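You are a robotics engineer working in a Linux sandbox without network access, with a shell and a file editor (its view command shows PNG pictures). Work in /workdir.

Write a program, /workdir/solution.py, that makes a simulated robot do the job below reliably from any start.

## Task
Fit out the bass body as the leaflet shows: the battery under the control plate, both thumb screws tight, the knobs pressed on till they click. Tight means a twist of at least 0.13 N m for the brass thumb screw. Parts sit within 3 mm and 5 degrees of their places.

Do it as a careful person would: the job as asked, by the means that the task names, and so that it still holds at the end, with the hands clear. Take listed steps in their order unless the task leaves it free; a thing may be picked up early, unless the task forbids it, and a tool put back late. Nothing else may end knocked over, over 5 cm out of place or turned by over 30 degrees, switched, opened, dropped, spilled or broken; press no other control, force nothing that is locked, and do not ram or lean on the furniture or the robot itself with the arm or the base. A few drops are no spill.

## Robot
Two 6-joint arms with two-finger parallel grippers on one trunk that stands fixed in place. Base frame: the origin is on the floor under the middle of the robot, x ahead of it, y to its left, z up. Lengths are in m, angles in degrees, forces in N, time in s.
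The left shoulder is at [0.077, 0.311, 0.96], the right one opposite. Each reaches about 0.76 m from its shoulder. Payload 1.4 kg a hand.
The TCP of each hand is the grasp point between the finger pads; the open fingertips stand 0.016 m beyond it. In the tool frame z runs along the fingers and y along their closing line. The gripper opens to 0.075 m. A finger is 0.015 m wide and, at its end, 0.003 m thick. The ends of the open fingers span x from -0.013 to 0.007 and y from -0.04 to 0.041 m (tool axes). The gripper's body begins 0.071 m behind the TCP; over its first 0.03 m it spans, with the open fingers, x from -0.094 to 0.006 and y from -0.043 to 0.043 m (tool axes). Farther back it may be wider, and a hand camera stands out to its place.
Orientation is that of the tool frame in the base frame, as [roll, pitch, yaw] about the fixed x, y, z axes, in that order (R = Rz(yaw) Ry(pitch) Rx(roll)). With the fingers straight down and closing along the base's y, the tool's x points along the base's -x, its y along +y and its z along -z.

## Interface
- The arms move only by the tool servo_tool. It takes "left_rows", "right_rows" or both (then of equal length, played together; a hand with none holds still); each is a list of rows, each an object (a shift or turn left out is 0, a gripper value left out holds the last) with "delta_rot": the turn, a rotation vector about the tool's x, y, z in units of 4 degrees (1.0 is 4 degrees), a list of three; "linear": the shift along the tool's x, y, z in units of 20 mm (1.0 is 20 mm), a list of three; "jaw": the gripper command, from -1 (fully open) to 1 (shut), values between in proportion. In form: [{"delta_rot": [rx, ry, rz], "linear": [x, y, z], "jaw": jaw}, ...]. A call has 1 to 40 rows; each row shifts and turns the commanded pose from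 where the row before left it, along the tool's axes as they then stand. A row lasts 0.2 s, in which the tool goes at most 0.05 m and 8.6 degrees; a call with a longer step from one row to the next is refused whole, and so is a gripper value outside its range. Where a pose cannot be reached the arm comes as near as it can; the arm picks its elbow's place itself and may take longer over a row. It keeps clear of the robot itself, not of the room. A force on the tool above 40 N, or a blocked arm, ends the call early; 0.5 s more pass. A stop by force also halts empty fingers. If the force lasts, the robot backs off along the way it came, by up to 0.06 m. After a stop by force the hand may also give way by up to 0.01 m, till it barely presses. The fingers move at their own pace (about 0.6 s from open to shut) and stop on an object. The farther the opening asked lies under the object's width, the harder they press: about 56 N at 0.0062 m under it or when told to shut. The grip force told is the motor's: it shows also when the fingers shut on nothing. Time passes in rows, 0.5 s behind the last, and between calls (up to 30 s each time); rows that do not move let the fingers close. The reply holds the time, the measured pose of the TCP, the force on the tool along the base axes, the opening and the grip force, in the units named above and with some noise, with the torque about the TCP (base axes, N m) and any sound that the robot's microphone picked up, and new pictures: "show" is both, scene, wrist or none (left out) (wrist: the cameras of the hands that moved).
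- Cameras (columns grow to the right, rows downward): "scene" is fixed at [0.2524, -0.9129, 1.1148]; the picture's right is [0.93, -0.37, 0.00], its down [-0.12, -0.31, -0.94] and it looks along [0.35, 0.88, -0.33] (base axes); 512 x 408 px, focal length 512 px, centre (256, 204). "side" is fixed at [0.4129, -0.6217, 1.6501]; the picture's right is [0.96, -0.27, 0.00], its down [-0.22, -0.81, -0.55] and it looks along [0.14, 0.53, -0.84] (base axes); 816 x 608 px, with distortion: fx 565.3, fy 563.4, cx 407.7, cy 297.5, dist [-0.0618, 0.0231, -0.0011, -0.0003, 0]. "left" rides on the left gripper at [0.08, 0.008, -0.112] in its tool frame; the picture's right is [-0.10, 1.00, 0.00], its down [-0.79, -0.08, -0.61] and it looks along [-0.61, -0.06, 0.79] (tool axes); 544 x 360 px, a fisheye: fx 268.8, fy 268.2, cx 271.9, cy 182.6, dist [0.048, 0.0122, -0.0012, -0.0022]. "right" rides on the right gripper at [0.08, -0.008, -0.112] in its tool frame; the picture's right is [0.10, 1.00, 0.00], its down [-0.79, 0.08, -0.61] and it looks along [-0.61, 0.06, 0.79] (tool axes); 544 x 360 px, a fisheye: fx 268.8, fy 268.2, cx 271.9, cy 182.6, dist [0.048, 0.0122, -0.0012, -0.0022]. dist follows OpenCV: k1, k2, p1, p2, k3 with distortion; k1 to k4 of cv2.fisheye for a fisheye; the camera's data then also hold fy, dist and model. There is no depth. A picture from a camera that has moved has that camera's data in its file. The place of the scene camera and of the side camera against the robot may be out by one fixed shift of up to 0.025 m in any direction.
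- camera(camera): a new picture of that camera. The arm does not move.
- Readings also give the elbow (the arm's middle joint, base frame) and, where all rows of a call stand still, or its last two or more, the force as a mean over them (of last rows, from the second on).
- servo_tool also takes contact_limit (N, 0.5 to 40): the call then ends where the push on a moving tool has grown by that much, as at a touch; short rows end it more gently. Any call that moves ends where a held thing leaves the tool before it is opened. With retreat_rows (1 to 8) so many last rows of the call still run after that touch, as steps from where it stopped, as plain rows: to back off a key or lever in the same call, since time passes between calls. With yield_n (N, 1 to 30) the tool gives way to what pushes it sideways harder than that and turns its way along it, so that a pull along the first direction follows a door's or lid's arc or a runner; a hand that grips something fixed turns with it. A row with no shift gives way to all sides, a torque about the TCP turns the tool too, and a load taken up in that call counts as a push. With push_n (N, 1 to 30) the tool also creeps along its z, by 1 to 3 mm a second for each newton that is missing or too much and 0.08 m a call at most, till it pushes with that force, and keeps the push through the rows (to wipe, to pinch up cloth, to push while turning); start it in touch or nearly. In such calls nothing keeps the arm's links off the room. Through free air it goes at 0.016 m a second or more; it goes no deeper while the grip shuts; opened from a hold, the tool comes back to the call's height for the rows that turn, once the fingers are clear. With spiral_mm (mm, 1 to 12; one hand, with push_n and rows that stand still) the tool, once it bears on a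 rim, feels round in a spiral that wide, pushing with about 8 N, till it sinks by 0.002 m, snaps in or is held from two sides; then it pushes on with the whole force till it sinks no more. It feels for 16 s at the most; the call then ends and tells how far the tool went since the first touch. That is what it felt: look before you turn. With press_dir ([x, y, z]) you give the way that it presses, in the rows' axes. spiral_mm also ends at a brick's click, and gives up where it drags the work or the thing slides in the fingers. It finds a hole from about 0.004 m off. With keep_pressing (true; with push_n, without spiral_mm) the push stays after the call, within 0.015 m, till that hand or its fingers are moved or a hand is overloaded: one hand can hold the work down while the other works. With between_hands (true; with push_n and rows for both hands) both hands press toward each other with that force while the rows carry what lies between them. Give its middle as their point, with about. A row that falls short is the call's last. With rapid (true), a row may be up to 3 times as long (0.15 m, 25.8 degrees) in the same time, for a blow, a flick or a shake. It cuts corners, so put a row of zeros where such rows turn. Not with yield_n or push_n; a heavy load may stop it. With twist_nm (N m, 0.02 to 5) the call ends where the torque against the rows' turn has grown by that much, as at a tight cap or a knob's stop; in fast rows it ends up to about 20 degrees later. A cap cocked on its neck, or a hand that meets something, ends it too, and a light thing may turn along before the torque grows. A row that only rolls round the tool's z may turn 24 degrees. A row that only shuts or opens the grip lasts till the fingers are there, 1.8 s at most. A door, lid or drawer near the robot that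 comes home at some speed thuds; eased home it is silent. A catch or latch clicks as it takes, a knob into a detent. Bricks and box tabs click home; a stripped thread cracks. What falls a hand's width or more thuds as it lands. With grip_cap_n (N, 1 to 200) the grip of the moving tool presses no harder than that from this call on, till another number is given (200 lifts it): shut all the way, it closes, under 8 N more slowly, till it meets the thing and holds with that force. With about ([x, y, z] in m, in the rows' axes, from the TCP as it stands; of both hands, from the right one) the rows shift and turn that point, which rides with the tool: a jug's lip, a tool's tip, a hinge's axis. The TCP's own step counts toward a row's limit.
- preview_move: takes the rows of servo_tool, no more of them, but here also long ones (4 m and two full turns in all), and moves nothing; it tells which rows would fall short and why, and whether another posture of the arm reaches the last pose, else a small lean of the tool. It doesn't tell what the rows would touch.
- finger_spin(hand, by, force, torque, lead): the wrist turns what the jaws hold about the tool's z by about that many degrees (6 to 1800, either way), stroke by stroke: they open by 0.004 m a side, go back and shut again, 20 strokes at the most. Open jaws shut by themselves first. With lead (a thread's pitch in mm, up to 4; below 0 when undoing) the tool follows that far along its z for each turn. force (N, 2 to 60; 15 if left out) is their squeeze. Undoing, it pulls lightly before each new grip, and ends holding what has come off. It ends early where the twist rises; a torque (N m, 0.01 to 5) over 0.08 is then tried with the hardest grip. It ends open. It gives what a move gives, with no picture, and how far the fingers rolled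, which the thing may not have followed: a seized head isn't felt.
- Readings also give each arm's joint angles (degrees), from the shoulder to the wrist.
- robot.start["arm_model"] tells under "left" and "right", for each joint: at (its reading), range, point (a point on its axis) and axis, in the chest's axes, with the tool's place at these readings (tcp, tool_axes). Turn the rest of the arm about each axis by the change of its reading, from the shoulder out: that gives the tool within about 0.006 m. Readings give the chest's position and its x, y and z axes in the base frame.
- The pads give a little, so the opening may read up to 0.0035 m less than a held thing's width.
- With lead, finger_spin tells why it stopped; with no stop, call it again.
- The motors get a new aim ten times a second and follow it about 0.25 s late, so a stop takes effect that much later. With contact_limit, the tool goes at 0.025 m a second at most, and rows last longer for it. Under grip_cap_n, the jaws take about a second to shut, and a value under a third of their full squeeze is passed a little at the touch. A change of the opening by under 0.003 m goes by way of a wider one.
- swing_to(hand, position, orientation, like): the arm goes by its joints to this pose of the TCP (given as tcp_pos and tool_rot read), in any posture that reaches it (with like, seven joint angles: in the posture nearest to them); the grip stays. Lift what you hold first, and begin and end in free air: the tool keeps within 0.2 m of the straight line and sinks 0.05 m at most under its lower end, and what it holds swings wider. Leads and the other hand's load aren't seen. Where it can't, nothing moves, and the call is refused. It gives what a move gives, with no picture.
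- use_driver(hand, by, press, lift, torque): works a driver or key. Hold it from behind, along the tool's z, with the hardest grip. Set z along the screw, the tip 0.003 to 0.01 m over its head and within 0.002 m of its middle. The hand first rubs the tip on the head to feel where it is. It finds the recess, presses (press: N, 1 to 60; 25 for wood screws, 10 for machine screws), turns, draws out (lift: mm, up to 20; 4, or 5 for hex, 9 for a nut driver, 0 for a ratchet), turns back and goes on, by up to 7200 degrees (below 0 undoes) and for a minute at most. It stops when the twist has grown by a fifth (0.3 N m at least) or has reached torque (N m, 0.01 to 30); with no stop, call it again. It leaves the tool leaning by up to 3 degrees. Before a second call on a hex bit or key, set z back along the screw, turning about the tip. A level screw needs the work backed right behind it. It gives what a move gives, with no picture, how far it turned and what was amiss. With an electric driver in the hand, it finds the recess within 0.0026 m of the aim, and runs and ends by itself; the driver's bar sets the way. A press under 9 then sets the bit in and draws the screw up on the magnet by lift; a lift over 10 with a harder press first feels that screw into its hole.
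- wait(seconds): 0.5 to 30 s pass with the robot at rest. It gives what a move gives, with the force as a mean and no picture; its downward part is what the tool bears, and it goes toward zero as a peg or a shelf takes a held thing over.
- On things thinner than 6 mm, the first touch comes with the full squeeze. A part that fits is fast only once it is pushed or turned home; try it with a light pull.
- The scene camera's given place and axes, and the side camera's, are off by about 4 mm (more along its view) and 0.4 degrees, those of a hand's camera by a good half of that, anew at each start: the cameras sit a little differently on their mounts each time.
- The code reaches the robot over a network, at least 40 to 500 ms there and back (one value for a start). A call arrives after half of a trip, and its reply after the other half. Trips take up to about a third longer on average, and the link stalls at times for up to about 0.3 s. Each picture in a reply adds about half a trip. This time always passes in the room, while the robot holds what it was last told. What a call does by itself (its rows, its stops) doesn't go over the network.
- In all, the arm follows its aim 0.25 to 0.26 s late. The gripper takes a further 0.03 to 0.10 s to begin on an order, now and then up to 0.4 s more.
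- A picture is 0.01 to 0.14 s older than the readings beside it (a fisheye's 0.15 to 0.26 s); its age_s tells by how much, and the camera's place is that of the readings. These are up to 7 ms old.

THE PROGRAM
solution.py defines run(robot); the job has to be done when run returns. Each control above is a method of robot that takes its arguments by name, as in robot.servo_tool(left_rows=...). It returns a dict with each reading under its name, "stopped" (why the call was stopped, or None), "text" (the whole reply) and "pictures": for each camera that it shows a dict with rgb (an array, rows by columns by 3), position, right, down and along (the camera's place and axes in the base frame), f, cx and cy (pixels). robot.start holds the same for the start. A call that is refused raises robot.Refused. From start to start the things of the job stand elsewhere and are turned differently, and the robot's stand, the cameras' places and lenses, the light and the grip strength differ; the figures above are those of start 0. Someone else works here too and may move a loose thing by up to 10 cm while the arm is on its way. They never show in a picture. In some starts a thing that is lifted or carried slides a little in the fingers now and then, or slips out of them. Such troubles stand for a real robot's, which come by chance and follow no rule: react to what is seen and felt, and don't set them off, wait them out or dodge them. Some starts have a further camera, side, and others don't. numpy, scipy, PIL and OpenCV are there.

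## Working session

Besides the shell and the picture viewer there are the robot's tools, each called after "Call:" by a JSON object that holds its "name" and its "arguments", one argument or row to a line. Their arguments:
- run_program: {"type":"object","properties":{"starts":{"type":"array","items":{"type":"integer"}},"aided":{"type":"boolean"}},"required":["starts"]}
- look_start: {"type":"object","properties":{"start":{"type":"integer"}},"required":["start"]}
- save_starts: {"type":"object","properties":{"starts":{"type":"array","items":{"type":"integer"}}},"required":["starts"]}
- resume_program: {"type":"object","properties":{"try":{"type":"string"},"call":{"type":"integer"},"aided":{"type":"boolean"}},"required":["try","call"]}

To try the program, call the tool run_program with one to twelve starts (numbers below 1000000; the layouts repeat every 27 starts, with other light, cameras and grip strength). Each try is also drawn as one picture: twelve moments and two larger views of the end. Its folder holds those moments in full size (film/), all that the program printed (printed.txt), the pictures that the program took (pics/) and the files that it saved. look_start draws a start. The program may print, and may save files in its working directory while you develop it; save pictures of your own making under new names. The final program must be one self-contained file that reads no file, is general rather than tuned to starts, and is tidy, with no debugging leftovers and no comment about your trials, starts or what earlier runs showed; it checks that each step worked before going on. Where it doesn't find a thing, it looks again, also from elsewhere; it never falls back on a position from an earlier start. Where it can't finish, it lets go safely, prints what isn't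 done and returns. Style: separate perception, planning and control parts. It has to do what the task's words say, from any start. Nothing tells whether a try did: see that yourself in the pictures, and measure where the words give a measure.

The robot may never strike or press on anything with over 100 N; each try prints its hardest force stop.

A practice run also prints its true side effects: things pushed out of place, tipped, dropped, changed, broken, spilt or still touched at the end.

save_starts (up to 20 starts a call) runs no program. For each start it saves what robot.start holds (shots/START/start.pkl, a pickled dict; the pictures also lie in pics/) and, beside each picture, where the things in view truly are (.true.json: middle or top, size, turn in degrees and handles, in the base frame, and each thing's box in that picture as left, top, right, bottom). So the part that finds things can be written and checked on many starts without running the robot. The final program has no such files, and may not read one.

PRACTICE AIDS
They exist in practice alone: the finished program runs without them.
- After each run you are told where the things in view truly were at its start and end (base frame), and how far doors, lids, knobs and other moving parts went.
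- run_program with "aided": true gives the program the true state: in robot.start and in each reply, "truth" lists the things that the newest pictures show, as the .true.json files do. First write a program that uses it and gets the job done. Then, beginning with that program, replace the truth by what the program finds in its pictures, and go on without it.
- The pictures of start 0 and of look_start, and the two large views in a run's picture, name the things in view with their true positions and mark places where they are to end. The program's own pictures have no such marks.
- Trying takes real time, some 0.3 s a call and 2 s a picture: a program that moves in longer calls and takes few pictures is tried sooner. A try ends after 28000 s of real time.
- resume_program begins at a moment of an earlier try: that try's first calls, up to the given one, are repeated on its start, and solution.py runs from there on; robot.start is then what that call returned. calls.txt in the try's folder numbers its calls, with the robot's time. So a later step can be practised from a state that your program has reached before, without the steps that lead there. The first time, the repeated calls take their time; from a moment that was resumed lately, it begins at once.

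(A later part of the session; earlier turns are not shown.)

View /workdir/v/a.png

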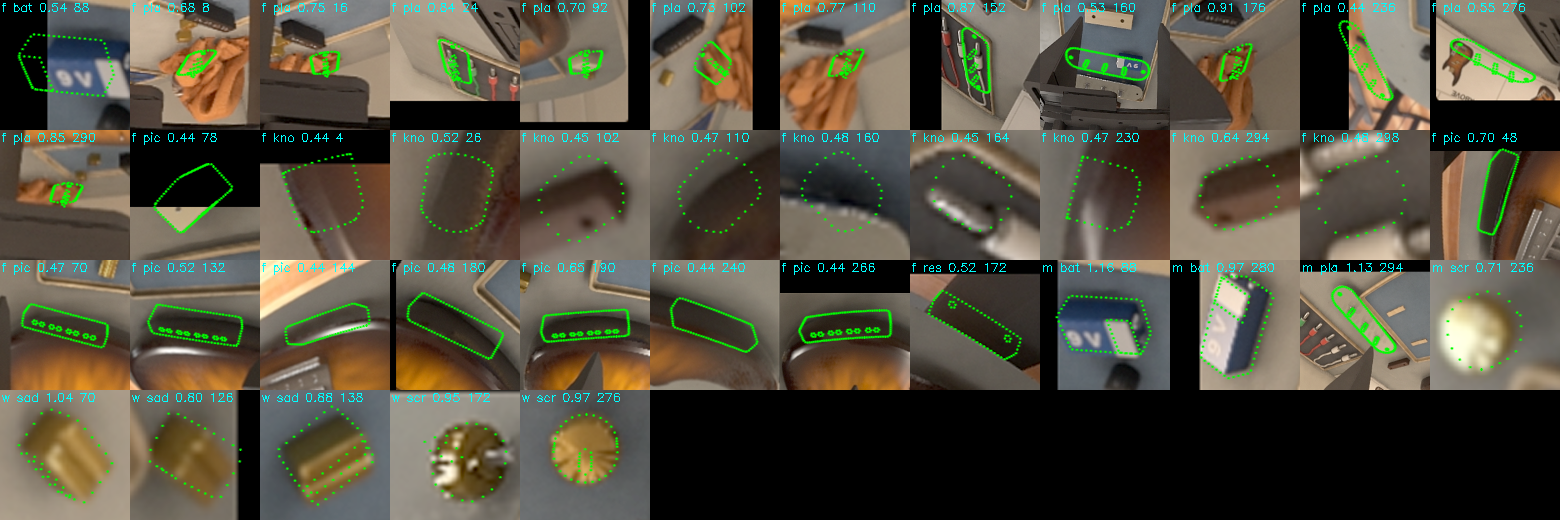

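```bash
cd /workdir && ls && ls src dev && wc -l src/*
```

```text
__pycache__
build.py
dev
ed.py
pics
runs
shots
solution.py
src
start0
tr.py
tt
v
dev:
a1.py
a2.py
ba.pkl
ba.py
blk.py
cam0.py
col.py
crops.py
e1.py
e2.py
ebase.py
fing.py
fitconst.py
fitkin.py
fk2.py
geo.py
kin0.py
lag.py
lg.py
meas.py
mkviews.py
p1.py
p2.py
rec.py
ref.pkl
sfm.py
sol.py
solve7.pkl
solve7.py
t0.py
tcal.py
tdet.py
tdet2.py
views.pkl

src:
00_head.py
10_geometry.py
15_shapes.py
17_parts.py
20_arm_model.py
30_vision.py
35_calibration.py
40_parts_seen.py
45_world.py
50_planning.py
60_control.py
   16 src/00_head.py
   84 src/10_geometry.py
   60 src/15_shapes.py
   70 src/17_parts.py
  100 src/20_arm_model.py
  151 src/30_vision.py
  208 src/35_calibration.py
  210 src/40_parts_seen.py
   92 src/45_world.py
  127 src/50_planning.py
  103 src/60_control.py
 1221 total
```

```bash
cd /workdir && cat src/00* src/10* src/15* src/17*
```

```text
"""Fits out the bass body: saddles, pickups, thumb rest, battery, control plate, thumb screws, knobs.

The file has these parts: geometry, the shapes of the things, the arm's model, perception, planning,
control, and the job itself.  Lengths are in metres and angles in degrees, except in twists, which
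turn in radians.  A pose is a 4 x 4 matrix.  The arms' readings are too coarse for the
work, so the hand cameras calibrate them against the body and the two trays; "world" is the base frame
after that correction.
"""
import itertools
from dataclasses import dataclass, field

import cv2
import numpy as np
from scipy.spatial import ConvexHull
from scipy.spatial.transform import Rotation


# ======================================================================================================
# Geometry
# ======================================================================================================

MM = 0.001
X, Y, Z = np.eye(3)


def rotation_of(vectors):
    """The matrices of rotation vectors."""
    return Rotation.from_rotvec(np.reshape(vectors, (-1, 3))).as_matrix().reshape(np.shape(vectors) + (3,))


def turn(axis, degrees):
    """The pose that turns about an axis through the origin; several angles give several poses."""
    return make_pose(rotation_of(np.radians(degrees)[..., None] * axis))


def shift(x=0.0, y=0.0, z=0.0):
    return make_pose(np.eye(3), (x, y, z))


def make_pose(rotation, position=0.0):
    pose = np.zeros(np.shape(rotation)[:-2] + (4, 4))
    pose[..., :3, :3], pose[..., :3, 3], pose[..., 3, 3] = rotation, position, 1.0
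    return pose


def level_pose(x, y, z, yaw):
    return shift(x, y, z) @ turn(Z, yaw)


def invert(pose):
    back = np.swapaxes(pose[..., :3, :3], -1, -2)
    return make_pose(back, -(back @ pose[..., :3, 3:])[..., 0])


def apply(pose, points):
    """Points (n, 3) carried by one pose, or by each of several."""
    moved = np.asarray(points, float) @ np.swapaxes(pose[..., :3, :3], -1, -2)
    return moved + (pose[:3, 3] if pose.ndim == 2 else pose[..., None, :3, 3])


def nudge(pose, twist):
    """The pose shifted by twist[:3] and turned about its own origin by twist[3:], in the outer axes."""
    return make_pose(rotation_of(twist[..., 3:]) @ pose[:3, :3], pose[:3, 3] + twist[..., :3])


def twist_between(first, second):
    """The twist with which nudge takes the first pose to the second."""
    rotation = Rotation.from_matrix(second[:3, :3] @ first[:3, :3].T).as_rotvec()
    return np.r_[second[:3, 3] - first[:3, 3], rotation]


def gap_between(first, second):
    """How far apart two poses are: (distance, degrees)."""
    twist = twist_between(first, second)
    return norm(twist[:3]), np.degrees(norm(twist[3:]))


def norm(vectors):
    return np.linalg.norm(vectors, axis=-1)


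def dot(first, second):
    return np.sum(first * second, -1)


def unit(vectors):
    return vectors / (norm(vectors)[..., None] + 1e-12)


def yaw_of(pose):
    return np.degrees(np.arctan2(pose[1, 0], pose[0, 0]))


def tilt_of(pose):
    return np.degrees(np.arccos(np.clip(pose[..., 2, 2], -1.0, 1.0)))


def wrap(degrees, period=360.0):
    return (degrees + period / 2) % period - period / 2



# ======================================================================================================
# The shapes of the things (the figures given to the makers of shapes are in millimetres)
# ======================================================================================================

TABLE, BODY_TOP = 0.720, 0.762


def oblong(length, width, z=0.0, x=0.0, y=0.0, radius=0.0):
    """A level rectangle with rounded corners, counterclockwise."""
    arc = np.radians(np.linspace(0, 90, 2 + int(min(radius, 6)))) if radius else np.zeros(1)
    return MM * np.array([(x + sx * (length / 2 - radius) + radius * np.cos(angle),
                           y + sy * (width / 2 - radius) + radius * np.sin(angle), z)
                          for corner, (sx, sy) in enumerate(((1, 1), (-1, 1), (-1, -1), (1, -1)))
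                          for angle in arc + corner * np.pi / 2])


def circle(diameter, z=0.0, x=0.0, y=0.0):
    angles = np.radians(np.arange(0, 360, 15 if diameter > 8 else 30))
    return MM * (np.c_[np.cos(angles), np.sin(angles), 0 * angles] * diameter / 2 + (x, y, z))


def block(length, width, low, high, x=0.0, y=0.0, radius=0.0):
    return np.vstack([oblong(length, width, z, x, y, radius) for z in (low, high)])


def cylinder(diameter, low, high, x=0.0, y=0.0):
    return np.vstack([circle(diameter, z, x, y) for z in (low, high)])


# The body's frame: on its top face in the middle of the long pocket, with x toward the neck.
BODY_OUTLINE = MM * np.array([(x, y, 0) for x, y in (
    (-133, 0), (-127, -89), (-104, -144), (-59, -161), (-10, -144), (40, -112), (84, -101), (139, -111), (193, -122),
    (238, -111), (241, -96), (188, -79), (170, -51), (188, -33), (224, -40), (238, 25), (255, 54), (337, 71),
    (364, 94), (337, 116), (267, 129), (198, 119), (129, 102), (89, 111), (30, 139), (-35, 150), (-84, 142),
    (-124, 104))])
CAVITY_X, CAVITY_Y, SCREW_SPAN, SHAFT_PITCH = -23.0, -83.85, 73.6, 37.7
POCKETS = [oblong(20.9, 94.65), oblong(28.85, 55.75, 0, 91.7, 21), oblong(28.85, 55.75, 0, 124.25, -20.95)]
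CAVITY = oblong(114.85, 39.1, 0, CAVITY_X, CAVITY_Y)
NECK_POCKET = oblong(52, 62, 0, 198, -0.5)
BRIDGE = oblong(60, 91, 0, -75.7, 0)
BODY_RELIEF = [CAVITY - 28 * MM * Z, BRIDGE + 7.2 * MM * Z, oblong(6, 91, 14, -103), circle(3, 8, 39.7, 84.4),
               circle(3, 8, 83.3, 84.4)] + [rim - 12 * MM * Z for rim in POCKETS + [NECK_POCKET]]
SCREW_BLOCK, PLATE_SUPPORTS = block(27, 80, 5, 17, -49), [block(35, 8, 5, 8, 113, y) for y in (-40, 40)]
ROBOT_SLAB = oblong(245, 900, 893, 42.5)

# A finger in the tool's frame, with y counted from its pad: the outer edge on the camera's side, the pad's
# far edge and the tip, as the hand's camera sees them.
FINGER_LINES = [MM * np.array(line) for line in (
    [(7.5, 2.6, 10.3), (7.5, 6.5, -12.7), (7.5, 9.6, -20.7), (7.5, 22.2, -50.7), (7.5, 22.5, -62.7)],
    [(-10, 0, 9.4), (-22, 0, -6.7), (-36, 0, -28.9)],
    [(7.5, 0.5, 12.7), (7.5, 1.9, 12.7)])]
FINGER = MM * np.array([(7.5, 0, 13), (7.5, 2.5, 13), (5, 0, 16), (5, 2.5, 16), (-7, 0, 16), (-7, 2.5, 16),
                        (7.5, 22.5, -51), (7.5, 22.5, -71), (7.5, 0, -71), (-65, 0, -71), (-65, 22.5, -71)])
FINGER_RAIL = block(68, 86, -85, -66, x=-26)


def both_fingers(points, gap):
    return [(points + gap / 2 * Y) * (1, side, 1) for side in (1, -1)]


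def bevelled(length, width, low, high, radius, bevel, x=0.0):
    return np.vstack([block(length, width, low + bevel, high - bevel, x, 0, radius),
                      block(length - 2 * bevel, width - 2 * bevel, low, high, x, 0, radius)])


@dataclass(eq=False)
class Kind:
    """A kind of part.  Its frame lies in its middle, and has the body's axes when the part is in its seat."""
    name: str
    colour: str
    pieces: list            # its convex pieces, the main one first
    marks: list             # lines on its upper face
    period: int             # the turn about z that leaves it as it was; 0 if it is round
    seats: list             # where its middle belongs, in the body's frame (mm)
    entry: float            # how far above its seat it first meets the body (mm)
    holds: list             # where the fingertips may take it: (point, direction across the fingers, width)
    rests: tuple = ()       # the turns from upright in which it may lie as well
    patch: np.ndarray = None    # a stretch of its upper face that hasn't its colour

    def __post_init__(self):
        self.corners = np.vstack(self.pieces)
        self.radius = norm(self.corners).max()
        self.faces = ConvexHull(self.pieces[0]).equations

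    def resting(self, rest, step):
        """The part lying this way on the level z = 0, at all yaws that differ."""
        period = self.period if abs(rest[2, 2]) > 0.5 else 360
        return shift(z=-apply(rest, self.corners)[:, 2].min()) @ turn(Z, np.arange(0, period or 1, step)) @ rest


def round_holds(point, width):
    return [(point, direction, width) for direction in range(0, 180, 15)]


UPRIGHT, ON_SIDES, ON_END, UPSIDE_DOWN = np.eye(4), turn(X, (90, -90)), turn(Y, 90), turn(X, 180)
TERMINAL_PATCH = oblong(13.5, 24, 7.9, 14.8)
SHAFTS = [step * SHAFT_PITCH for step in (1, 0, -1)]

SADDLE = Kind("saddle", "brass", [bevelled(21.5, 14.5, -7.5, 7.5, 0.9, 0.9)], [oblong(20, 4.5, 7.5)], 180,
              [(-65.2, y, 10.5) for y in (-28.2, -9.4, 9.4, 28.2)], 4.5,
              [((0, 0, 2), 90, 22), ((0, 0, 2), 0, 15)], (*ON_SIDES, ON_END, UPSIDE_DOWN))
CREAM_PICKUP = Kind("cream pickup", "cream", [bevelled(28, 55, -12, 12.5, 4.1, 1.5)],
                    [circle(3.8, 12.5, 0, y) for y in (-13.55, -5.5, 5.5, 13.55)], 180,
                    [(124.25, -20.95, 0), (91.7, 21, 0)], 12,
                    [((0, y, 4), 90, 28) for y in (0, -18, 18)] + [((0, 0, 4), 0, 55)],
                    (ON_SIDES[0], ON_END, UPSIDE_DOWN))
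LONG_PICKUP = Kind("long pickup", "black", [bevelled(19.3, 93.4, -12, 11.5, 3.8, 1.1)],
                   [circle(4.9, 11.5, 0, 19.05 * pair + side) for pair in (-1.5, -0.5, 0.5, 1.5) for side in (-4, 4)],
                   180, [(0, 0, 0)], 12, [((0, y, 4), 90, 20) for y in (0, -18, 18, -37, 37)],
                   (ON_SIDES[0], UPSIDE_DOWN))
THUMB_REST = Kind("thumb rest", "rosewood", [bevelled(64, 14, -8, 8, 1.5, 1.4)],
                  [circle(4.55, 8, x) for x in (-22.1, 22.1)], 180, [(61.5, 84.4, 8)], 8,
                  [((x, 0, 2), 0, 14) for x in (0, -22, 22)] + [((0, 0, 2), 90, 64)], (ON_SIDES[0],))
BATTERY = Kind("battery", "blue", [bevelled(45.4, 25.2, -8.5, 7.9, 0.9, 0.5, -0.7)], [TERMINAL_PATCH], 360,
               [(CAVITY_X, CAVITY_Y, -26)], 35,
               [((0, 0, 2), 90, 48)] + [((x, 0, 2), 0, 26) for x in (0, -14, 14)],
               (*ON_SIDES, UPSIDE_DOWN), TERMINAL_PATCH)
PLATE = Kind("control plate", "chrome",
             [block(169, 50, -3.5, -2, radius=22.5)] + [cylinder(6, -2, 14, x) for x in SHAFTS]
             + [cylinder(16, -14.5, -3.5, x) for x in SHAFTS], [circle(4.1, -2, x) for x in (-74, 74)], 180,
             [(CAVITY_X, CAVITY_Y, 3)], 12, round_holds((0, 0, 9), 6))
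SCREW = Kind("thumb screw", "brass",
             [np.vstack([cylinder(19.5, 1.5, 9.3), cylinder(18.1, 0.8, 10)]), cylinder(3.6, -10, 0.8)], [], 0,
             [(CAVITY_X + x, CAVITY_Y, 7.5) for x in (SCREW_SPAN, -SCREW_SPAN)], 5,
             round_holds((0, 0, 5.4), 20), (ON_END, UPSIDE_DOWN))
KNOB = Kind("knob", "black", [np.vstack([cylinder(19.5, -9.5, 5.6), circle(13.5, 8.8)])], [], 0,
            [(CAVITY_X + x, CAVITY_Y, 14) for x in SHAFTS], 13, round_holds((0, 0, 1), 20), (ON_END, UPSIDE_DOWN))
KINDS = (SADDLE, CREAM_PICKUP, LONG_PICKUP, THUMB_REST, BATTERY, PLATE, SCREW, KNOB)
```

```bash
cd /workdir && cat src/20* src/30*
```

```text
# ======================================================================================================
# The arm's model
# ======================================================================================================

HANDS = ("left", "right")
FULL_GAP = 0.075
FINGERS_DOWN = make_pose(np.diag([-1.0, 1.0, -1.0]))


class ArmModel:
    """One arm's kinematics, with the errors that lie between its readings and the true place of its hand."""

    AXES = np.array([Z, Y, Y, Y, X, Z])
    LINKS = np.array([(20.03, 0, 0), (0, 0, 263.98), (0, 0, 252.2), (0, 0, 74.07), (0, 0, 0), (44, 0, 166.24)]) * MM
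    LIMITS = np.array([(-148, 148), (-88, 118), (14, 161), (-74, 101.7), (-88, 88), (-118, 118)])
    MASSES = np.array([0.0, 1.4, 1.0, 0.45, 0.4, 0.7])
    MASS_CENTRES = np.array([(0, 0, 0), (0, 0, 132), (0, 0, 126), (0, 0, 37), (0, 0, 35), (9, 0, 76)]) * MM

    # The errors, six to a row: the twists of the arm's foot and of the hand on the wrist; then for each
    # joint its offset, its give per N m, its play under gravity, and slack that changes as it moves.
    FOOT, HAND, OFFSET, GIVE, PLAY, SLACK = range(6)
    ERROR_MEAN = np.array([(0, 0, 0, 0, -0.014, 0), (0, 0, 0, 0, 0, 0), (0, 0.9, 0, 1.5, 0, 0),
                           (0, 0, 0, 0.3, 0.4, 0), (0, 0, 0, 0.12, 0.06, 0), (0, 0, 0, 0, 0, 0)])
    ERROR_SPREAD = np.array([(0.008, 0.005, 0.005, 0.009, 0.012, 0), (0.001, 0.001, 0.001, 0.004, 0.004, 0.004),
                             (0.6, 0.8, 0.8, 2.5, 2, 2), (0, 0.08, 0.1, 0.2, 0.2, 0.2),
                             (0, 0, 0, 0.08, 0.08, 0.08), (0.12, 0.04, 0.04, 0.06, 0.06, 0.08)])

    def __init__(self, hand):
        self.foot = shift(0.06, 0.3 if hand == "left" else -0.3, 0.96)
        self.errors = self.ERROR_MEAN.copy()

    def frames(self, joints):
        """From the foot: the pose of each link at its joint, and last that of the tool."""
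        pose, frames = np.eye(4), []
        for number, (axis, link) in enumerate(zip(self.AXES, self.LINKS)):
            frames.append(pose @ turn(axis, joints[..., number]))
            pose = frames[-1] @ shift(*link)
        return np.stack(frames + [pose], -3)

    def solve(self, tool):
        """The joint angles for a tool pose from the foot; the elbow's is below 0 where it is out of reach."""
        x, y, z, position = np.moveaxis(tool[..., :3, :], -1, 0)
        wrist = position - self.LINKS[5, 0] * x - self.LINKS[5, 2] * z
        outward = unit(wrist * (1, 1, 0))
        across = np.cross(Z, outward)
        pitch = np.pi - np.arctan2(dot(z, outward), -z[..., 2])
        upper, fore, hand = self.LINKS[1:4, 2]
        out = dot(wrist, outward) - self.LINKS[0, 0] - hand * np.sin(pitch)
        up = wrist[..., 2] - hand * np.cos(pitch)
        cosine = (out ** 2 + up ** 2 - upper ** 2 - fore ** 2) / (2 * upper * fore)
        elbow = np.arccos(np.clip(cosine, -1, 1))
        shoulder = np.arctan2(out, up) - np.arctan2(fore * np.sin(elbow), upper + fore * np.cos(elbow))
        return np.degrees(np.stack([
            np.arctan2(wrist[..., 1], wrist[..., 0]), shoulder, elbow - np.maximum(cosine - 1, 0),
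            pitch - shoulder - elbow, -np.arcsin(np.clip(dot(z, across), -1, 1)),
            np.arctan2(dot(x, across), dot(y, across))], -1))

    def margin(self, joints):
        """How many degrees the joint nearest to its end has left."""
        return np.minimum(joints - self.LIMITS[:, 0], self.LIMITS[:, 1] - joints).min(-1)

    def within_limits(self, joints):
        return np.clip(joints, *self.LIMITS.T)

    def gravity_torques(self, joints):
        links = self.frames(joints)[..., :6, :3, :]
        axes, origins = (links[..., :3] @ self.AXES[..., None])[..., 0], links[..., 3]
        centres = origins + (links[..., :3] @ self.MASS_CENTRES[..., None])[..., 0]
        beyond = np.triu(np.ones((6, 6))) * self.MASSES
        return dot(axes, np.cross(beyond @ centres - beyond.sum(1)[:, None] * origins, -9.8 * Z))

    def joint_errors(self, joints, errors):
        offset, give, play, slack = np.moveaxis(errors[..., self.OFFSET:, :], -2, 0)
        load = self.gravity_torques(joints)
        return offset + give * load + play * np.tanh(load / 0.05) + slack

    def read_pose(self, joints):
        """The tool's pose as the robot reckons it."""
        return self.foot @ self.frames(joints)[..., 6, :, :]

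    def read_joints(self, read_pose):
        return self.solve(invert(self.foot) @ read_pose)

    def true_pose(self, joints, errors=None):
        """The tool's pose in the world."""
        errors = self.errors if errors is None else errors
        tool = self.frames(joints + self.joint_errors(joints, errors))[..., 6, :, :]
        return nudge(self.foot, errors[..., self.FOOT, :]) @ tool @ nudge(np.eye(4), errors[..., self.HAND, :])

    def rough_joints(self, true_pose):
        """As joints_for, but without what gravity and slack do."""
        foot, hand = nudge(self.foot, self.errors[self.FOOT]), nudge(np.eye(4), self.errors[self.HAND])
        return self.solve(invert(foot) @ true_pose @ invert(hand)) - self.errors[self.OFFSET]

    def joints_for(self, true_pose):
        """The joint readings at which the tool has this pose in the world."""
        rough = self.rough_joints(true_pose)
        return rough + self.errors[self.OFFSET] - self.joint_errors(rough, self.errors)


# ======================================================================================================
# Perception: pictures and edges
# ======================================================================================================

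class View:
    """A hand camera's picture, with the camera's pose."""

    def __init__(self, picture, pose):
        self.rgb = np.asarray(picture["rgb"], np.float32)
        self.focal, self.centre = np.array([picture["f"], picture["fy"]]), np.array([picture["cx"], picture["cy"]])
        self.lens = np.r_[np.asarray(picture["dist"])[::-1], 1.0]
        self.pose = pose
        self.clear = np.pad(np.ones(np.subtract(self.rgb.shape[:2], 4), np.uint8), 2)

    @property
    def eye(self):
        return self.pose[:3, 3]

    def project(self, points):
        local = (points - self.eye) @ self.pose[:3, :3]
        angle = np.minimum(np.arctan2(norm(local[..., :2]), local[..., 2]), 1.5)
        return unit(local[..., :2]) * (angle * np.polyval(self.lens, angle ** 2))[..., None] * self.focal + self.centre

    def rays(self, pixels):
        flat, angles = (pixels - self.centre) / self.focal, np.linspace(0, 1.5, 300)
        angle = np.interp(norm(flat), angles * np.polyval(self.lens, angles ** 2), angles)[..., None]
        return np.concatenate([unit(flat) * np.sin(angle), np.cos(angle)], -1) @ self.pose[:3, :3].T

    def on_level(self, pixels, height):
        """Where the rays of these pixels come down to a height."""
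        rays = self.rays(pixels)
        return self.eye + rays * (height - self.eye[2]) / np.minimum(rays[..., 2:], -0.01)

    def paint(self, loops, grow=0):
        """A mask of what lies inside these closed lines, grown by some pixels."""
        mask = np.zeros_like(self.clear)
        for loop in loops:
            cv2.fillPoly(mask, [np.int32(self.project(subdivide(loop, 4)) * 8)], 1, shift=3)
        return cv2.dilate(mask, disc(grow))

    def edges(self, contour, reach, clear):
        """Looks across a contour.  For each of its points that is in the clear: the strength of the edge at
        every half pixel within reach, and how many pixels it goes across for a metre along each axis."""
        points, tangents = contour[:, :3], contour[:, 3:6]
        pixels = self.project(points)
        along = unit(self.project(points + 1e-4 * tangents) - pixels)
        across = along[:, ::-1] * (-1, 1)
        line = pixels[:, None] + across[:, None] * np.arange(-reach - 0.75, reach + 1, 0.5)[:, None]
        colour = np.mean([sample(self.rgb, line + side * along[:, None], cv2.INTER_CUBIC) for side in (-1, 0, 1)], 0)
        slope = colour[:, 3:] - colour[:, :-3]
        strength = np.where(contour[:, 6:] > 0, slope[..., 0] - slope[..., 2], norm(slope) * 0.7)
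        strength /= colour.max((1, 2))[:, None] + 25
        in_clear = sample(clear, line, cv2.INTER_NEAREST)
        strength *= in_clear[:, 3:] & in_clear[:, :-3]
        seen = in_clear[:, line.shape[1] // 2] > 0
        rates = dot(self.project(points[:, None] + 1e-5 * np.eye(3)) - pixels[:, None], across[:, None]) / 1e-5
        return seen, np.maximum(strength[seen], 0), rates[seen]


def sample(image, pixels, interpolation=cv2.INTER_LINEAR):
    return cv2.remap(image, np.float32(pixels), None, interpolation)


def disc(radius):
    return cv2.getStructuringElement(cv2.MORPH_ELLIPSE, (2 * radius + 1, 2 * radius + 1))


def subdivide(loop, parts):
    steps = (np.roll(loop, -1, 0) - loop)[:, None] * np.arange(parts)[:, None] / parts
    return (loop[:, None] + steps).reshape(-1, 3)


def silhouette(corners, eye):
    """The closed line that bounds a convex piece for this eye, counterclockwise."""
    ahead = unit(corners.mean(0) - eye)
    right = unit(np.cross(ahead, (0.31, 0.57, 0.1)))
    flat = (corners - eye) @ np.c_[right, np.cross(right, ahead)] / np.maximum((corners - eye) @ ahead, MM)[:, None]
    return corners[cv2.convexHull(np.float32(flat), returnPoints=False)[:, 0]]


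def trace(loop, spacing, least=8):
    """A contour along a closed line.  Its rows hold a point, the tangent, and 1 if the outside is the warmer."""
    sides = np.roll(loop, -1, 0) - loop
    ends = np.cumsum(norm(sides))
    count = max(least, int(ends[-1] / spacing))
    stations = (np.arange(count) + 0.5) * ends[-1] / count
    side = np.searchsorted(ends, stations)
    tangents = unit(sides[side])
    return np.c_[loop[side] + sides[side] + tangents * (stations - ends[side])[:, None], tangents, np.zeros(count)]


def carry_contour(pose, contour):
    return np.c_[apply(pose, contour[:, :3]), contour[:, 3:6] @ pose[:3, :3].T, contour[:, 6]]


def twist_rates(points, rates, origin):
    """How many pixels edge points go across for each component of a twist about the origin."""
    return np.c_[rates, np.cross(points - origin, rates)]


FAINT_EDGE, PLAIN_EDGE = 0.04, 0.12


def edge_peaks(strength):
    """For each half pixel of each profile: the exact offset of the peak there, and its weight (0 if none)."""
    left, middle, right = strength[:, :-2], strength[:, 1:-1], strength[:, 2:]
    is_peak = (middle > left) & (middle >= right) & (middle > FAINT_EDGE) & (left * right > 0)
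    fraction = np.clip((left - right) / np.minimum(left - 2 * middle + right, -1e-9) / 2, -1, 1)
    return (np.arange(middle.shape[1]) - middle.shape[1] // 2 + fraction) / 2, is_peak * middle / (middle + PLAIN_EDGE)


def best_guess(strength, rates, guesses=600, points=6):
    """Tries steps that each put a few points on edges, and returns the one that suits all points best."""
    random = np.random.default_rng(0)
    offsets, weights = edge_peaks(strength)
    odds = (weights ** 2 * np.exp(-offsets ** 2 / (4 * norm(rates)[:, None] ** 2 + 4))).ravel() + 1e-12
    chosen = random.choice(odds.size, (guesses, points), p=odds / odds.sum())
    rows = rates[chosen // offsets.shape[1]]
    columns = rows.transpose(0, 2, 1)
    steps = (columns @ np.linalg.solve(rows @ columns + 0.3 * np.eye(points), offsets.ravel()[chosen, None]))[..., 0]
    steps[0] = 0
    reward = np.pad(cv2.GaussianBlur(strength / (strength + PLAIN_EDGE), (5, 1), 0), ((0, 0), (1, 1)))
    cells = np.clip(np.int32(2 * steps @ rates.T + reward.shape[1] / 2), 0, reward.shape[1] - 1)
    return steps[np.argmax(reward[np.arange(len(rates)), cells].sum(1) - 0.15 * norm(steps) ** 2)]


def align(observe, unknowns):
    """Finds the unknowns, each of mean 0 and spread 1, that lay a model's contour on a picture's edges.

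    observe(values, reach) gives the edge profiles and their rates for the unknowns.  Returned are the values,
    a square root of their covariance, and for each point in view whether it lies on an edge."""
    values = np.zeros(unknowns)
    _, rates = observe(values, 2)
    if len(rates) < 8:
        return values, np.eye(unknowns), np.zeros(len(rates), bool)
    values = best_guess(*observe(values, int(np.clip(3.5 * np.percentile(norm(rates), 80), 4, 30))))
    for reach, scale in ((5, 1.6), (3, 1.0), (3, 0.7), (3, 0.7)):
        strength, rates = observe(values, reach)
        offsets, weights = edge_peaks(strength)
        step, rows = np.zeros(unknowns), np.arange(len(rates))
        for _ in range(4):
            misses = offsets - (rates @ step)[:, None]
            best = np.argmax(weights / (1 + (misses / (3 * scale)) ** 2), 1)
            trust = 2 * weights[rows, best] / (1 + (misses[rows, best] / scale) ** 2) ** 2
            information = rates.T @ (rates * trust[:, None]) + np.eye(unknowns)
            step = np.linalg.solve(information, rates.T @ (trust * offsets[rows, best]) - values)
        values = values + step
    on_edge = (weights[rows, best] > 0) & (np.abs(misses[rows, best]) < 0.8)
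    return values, np.linalg.cholesky(np.linalg.inv(information)), on_edge
```

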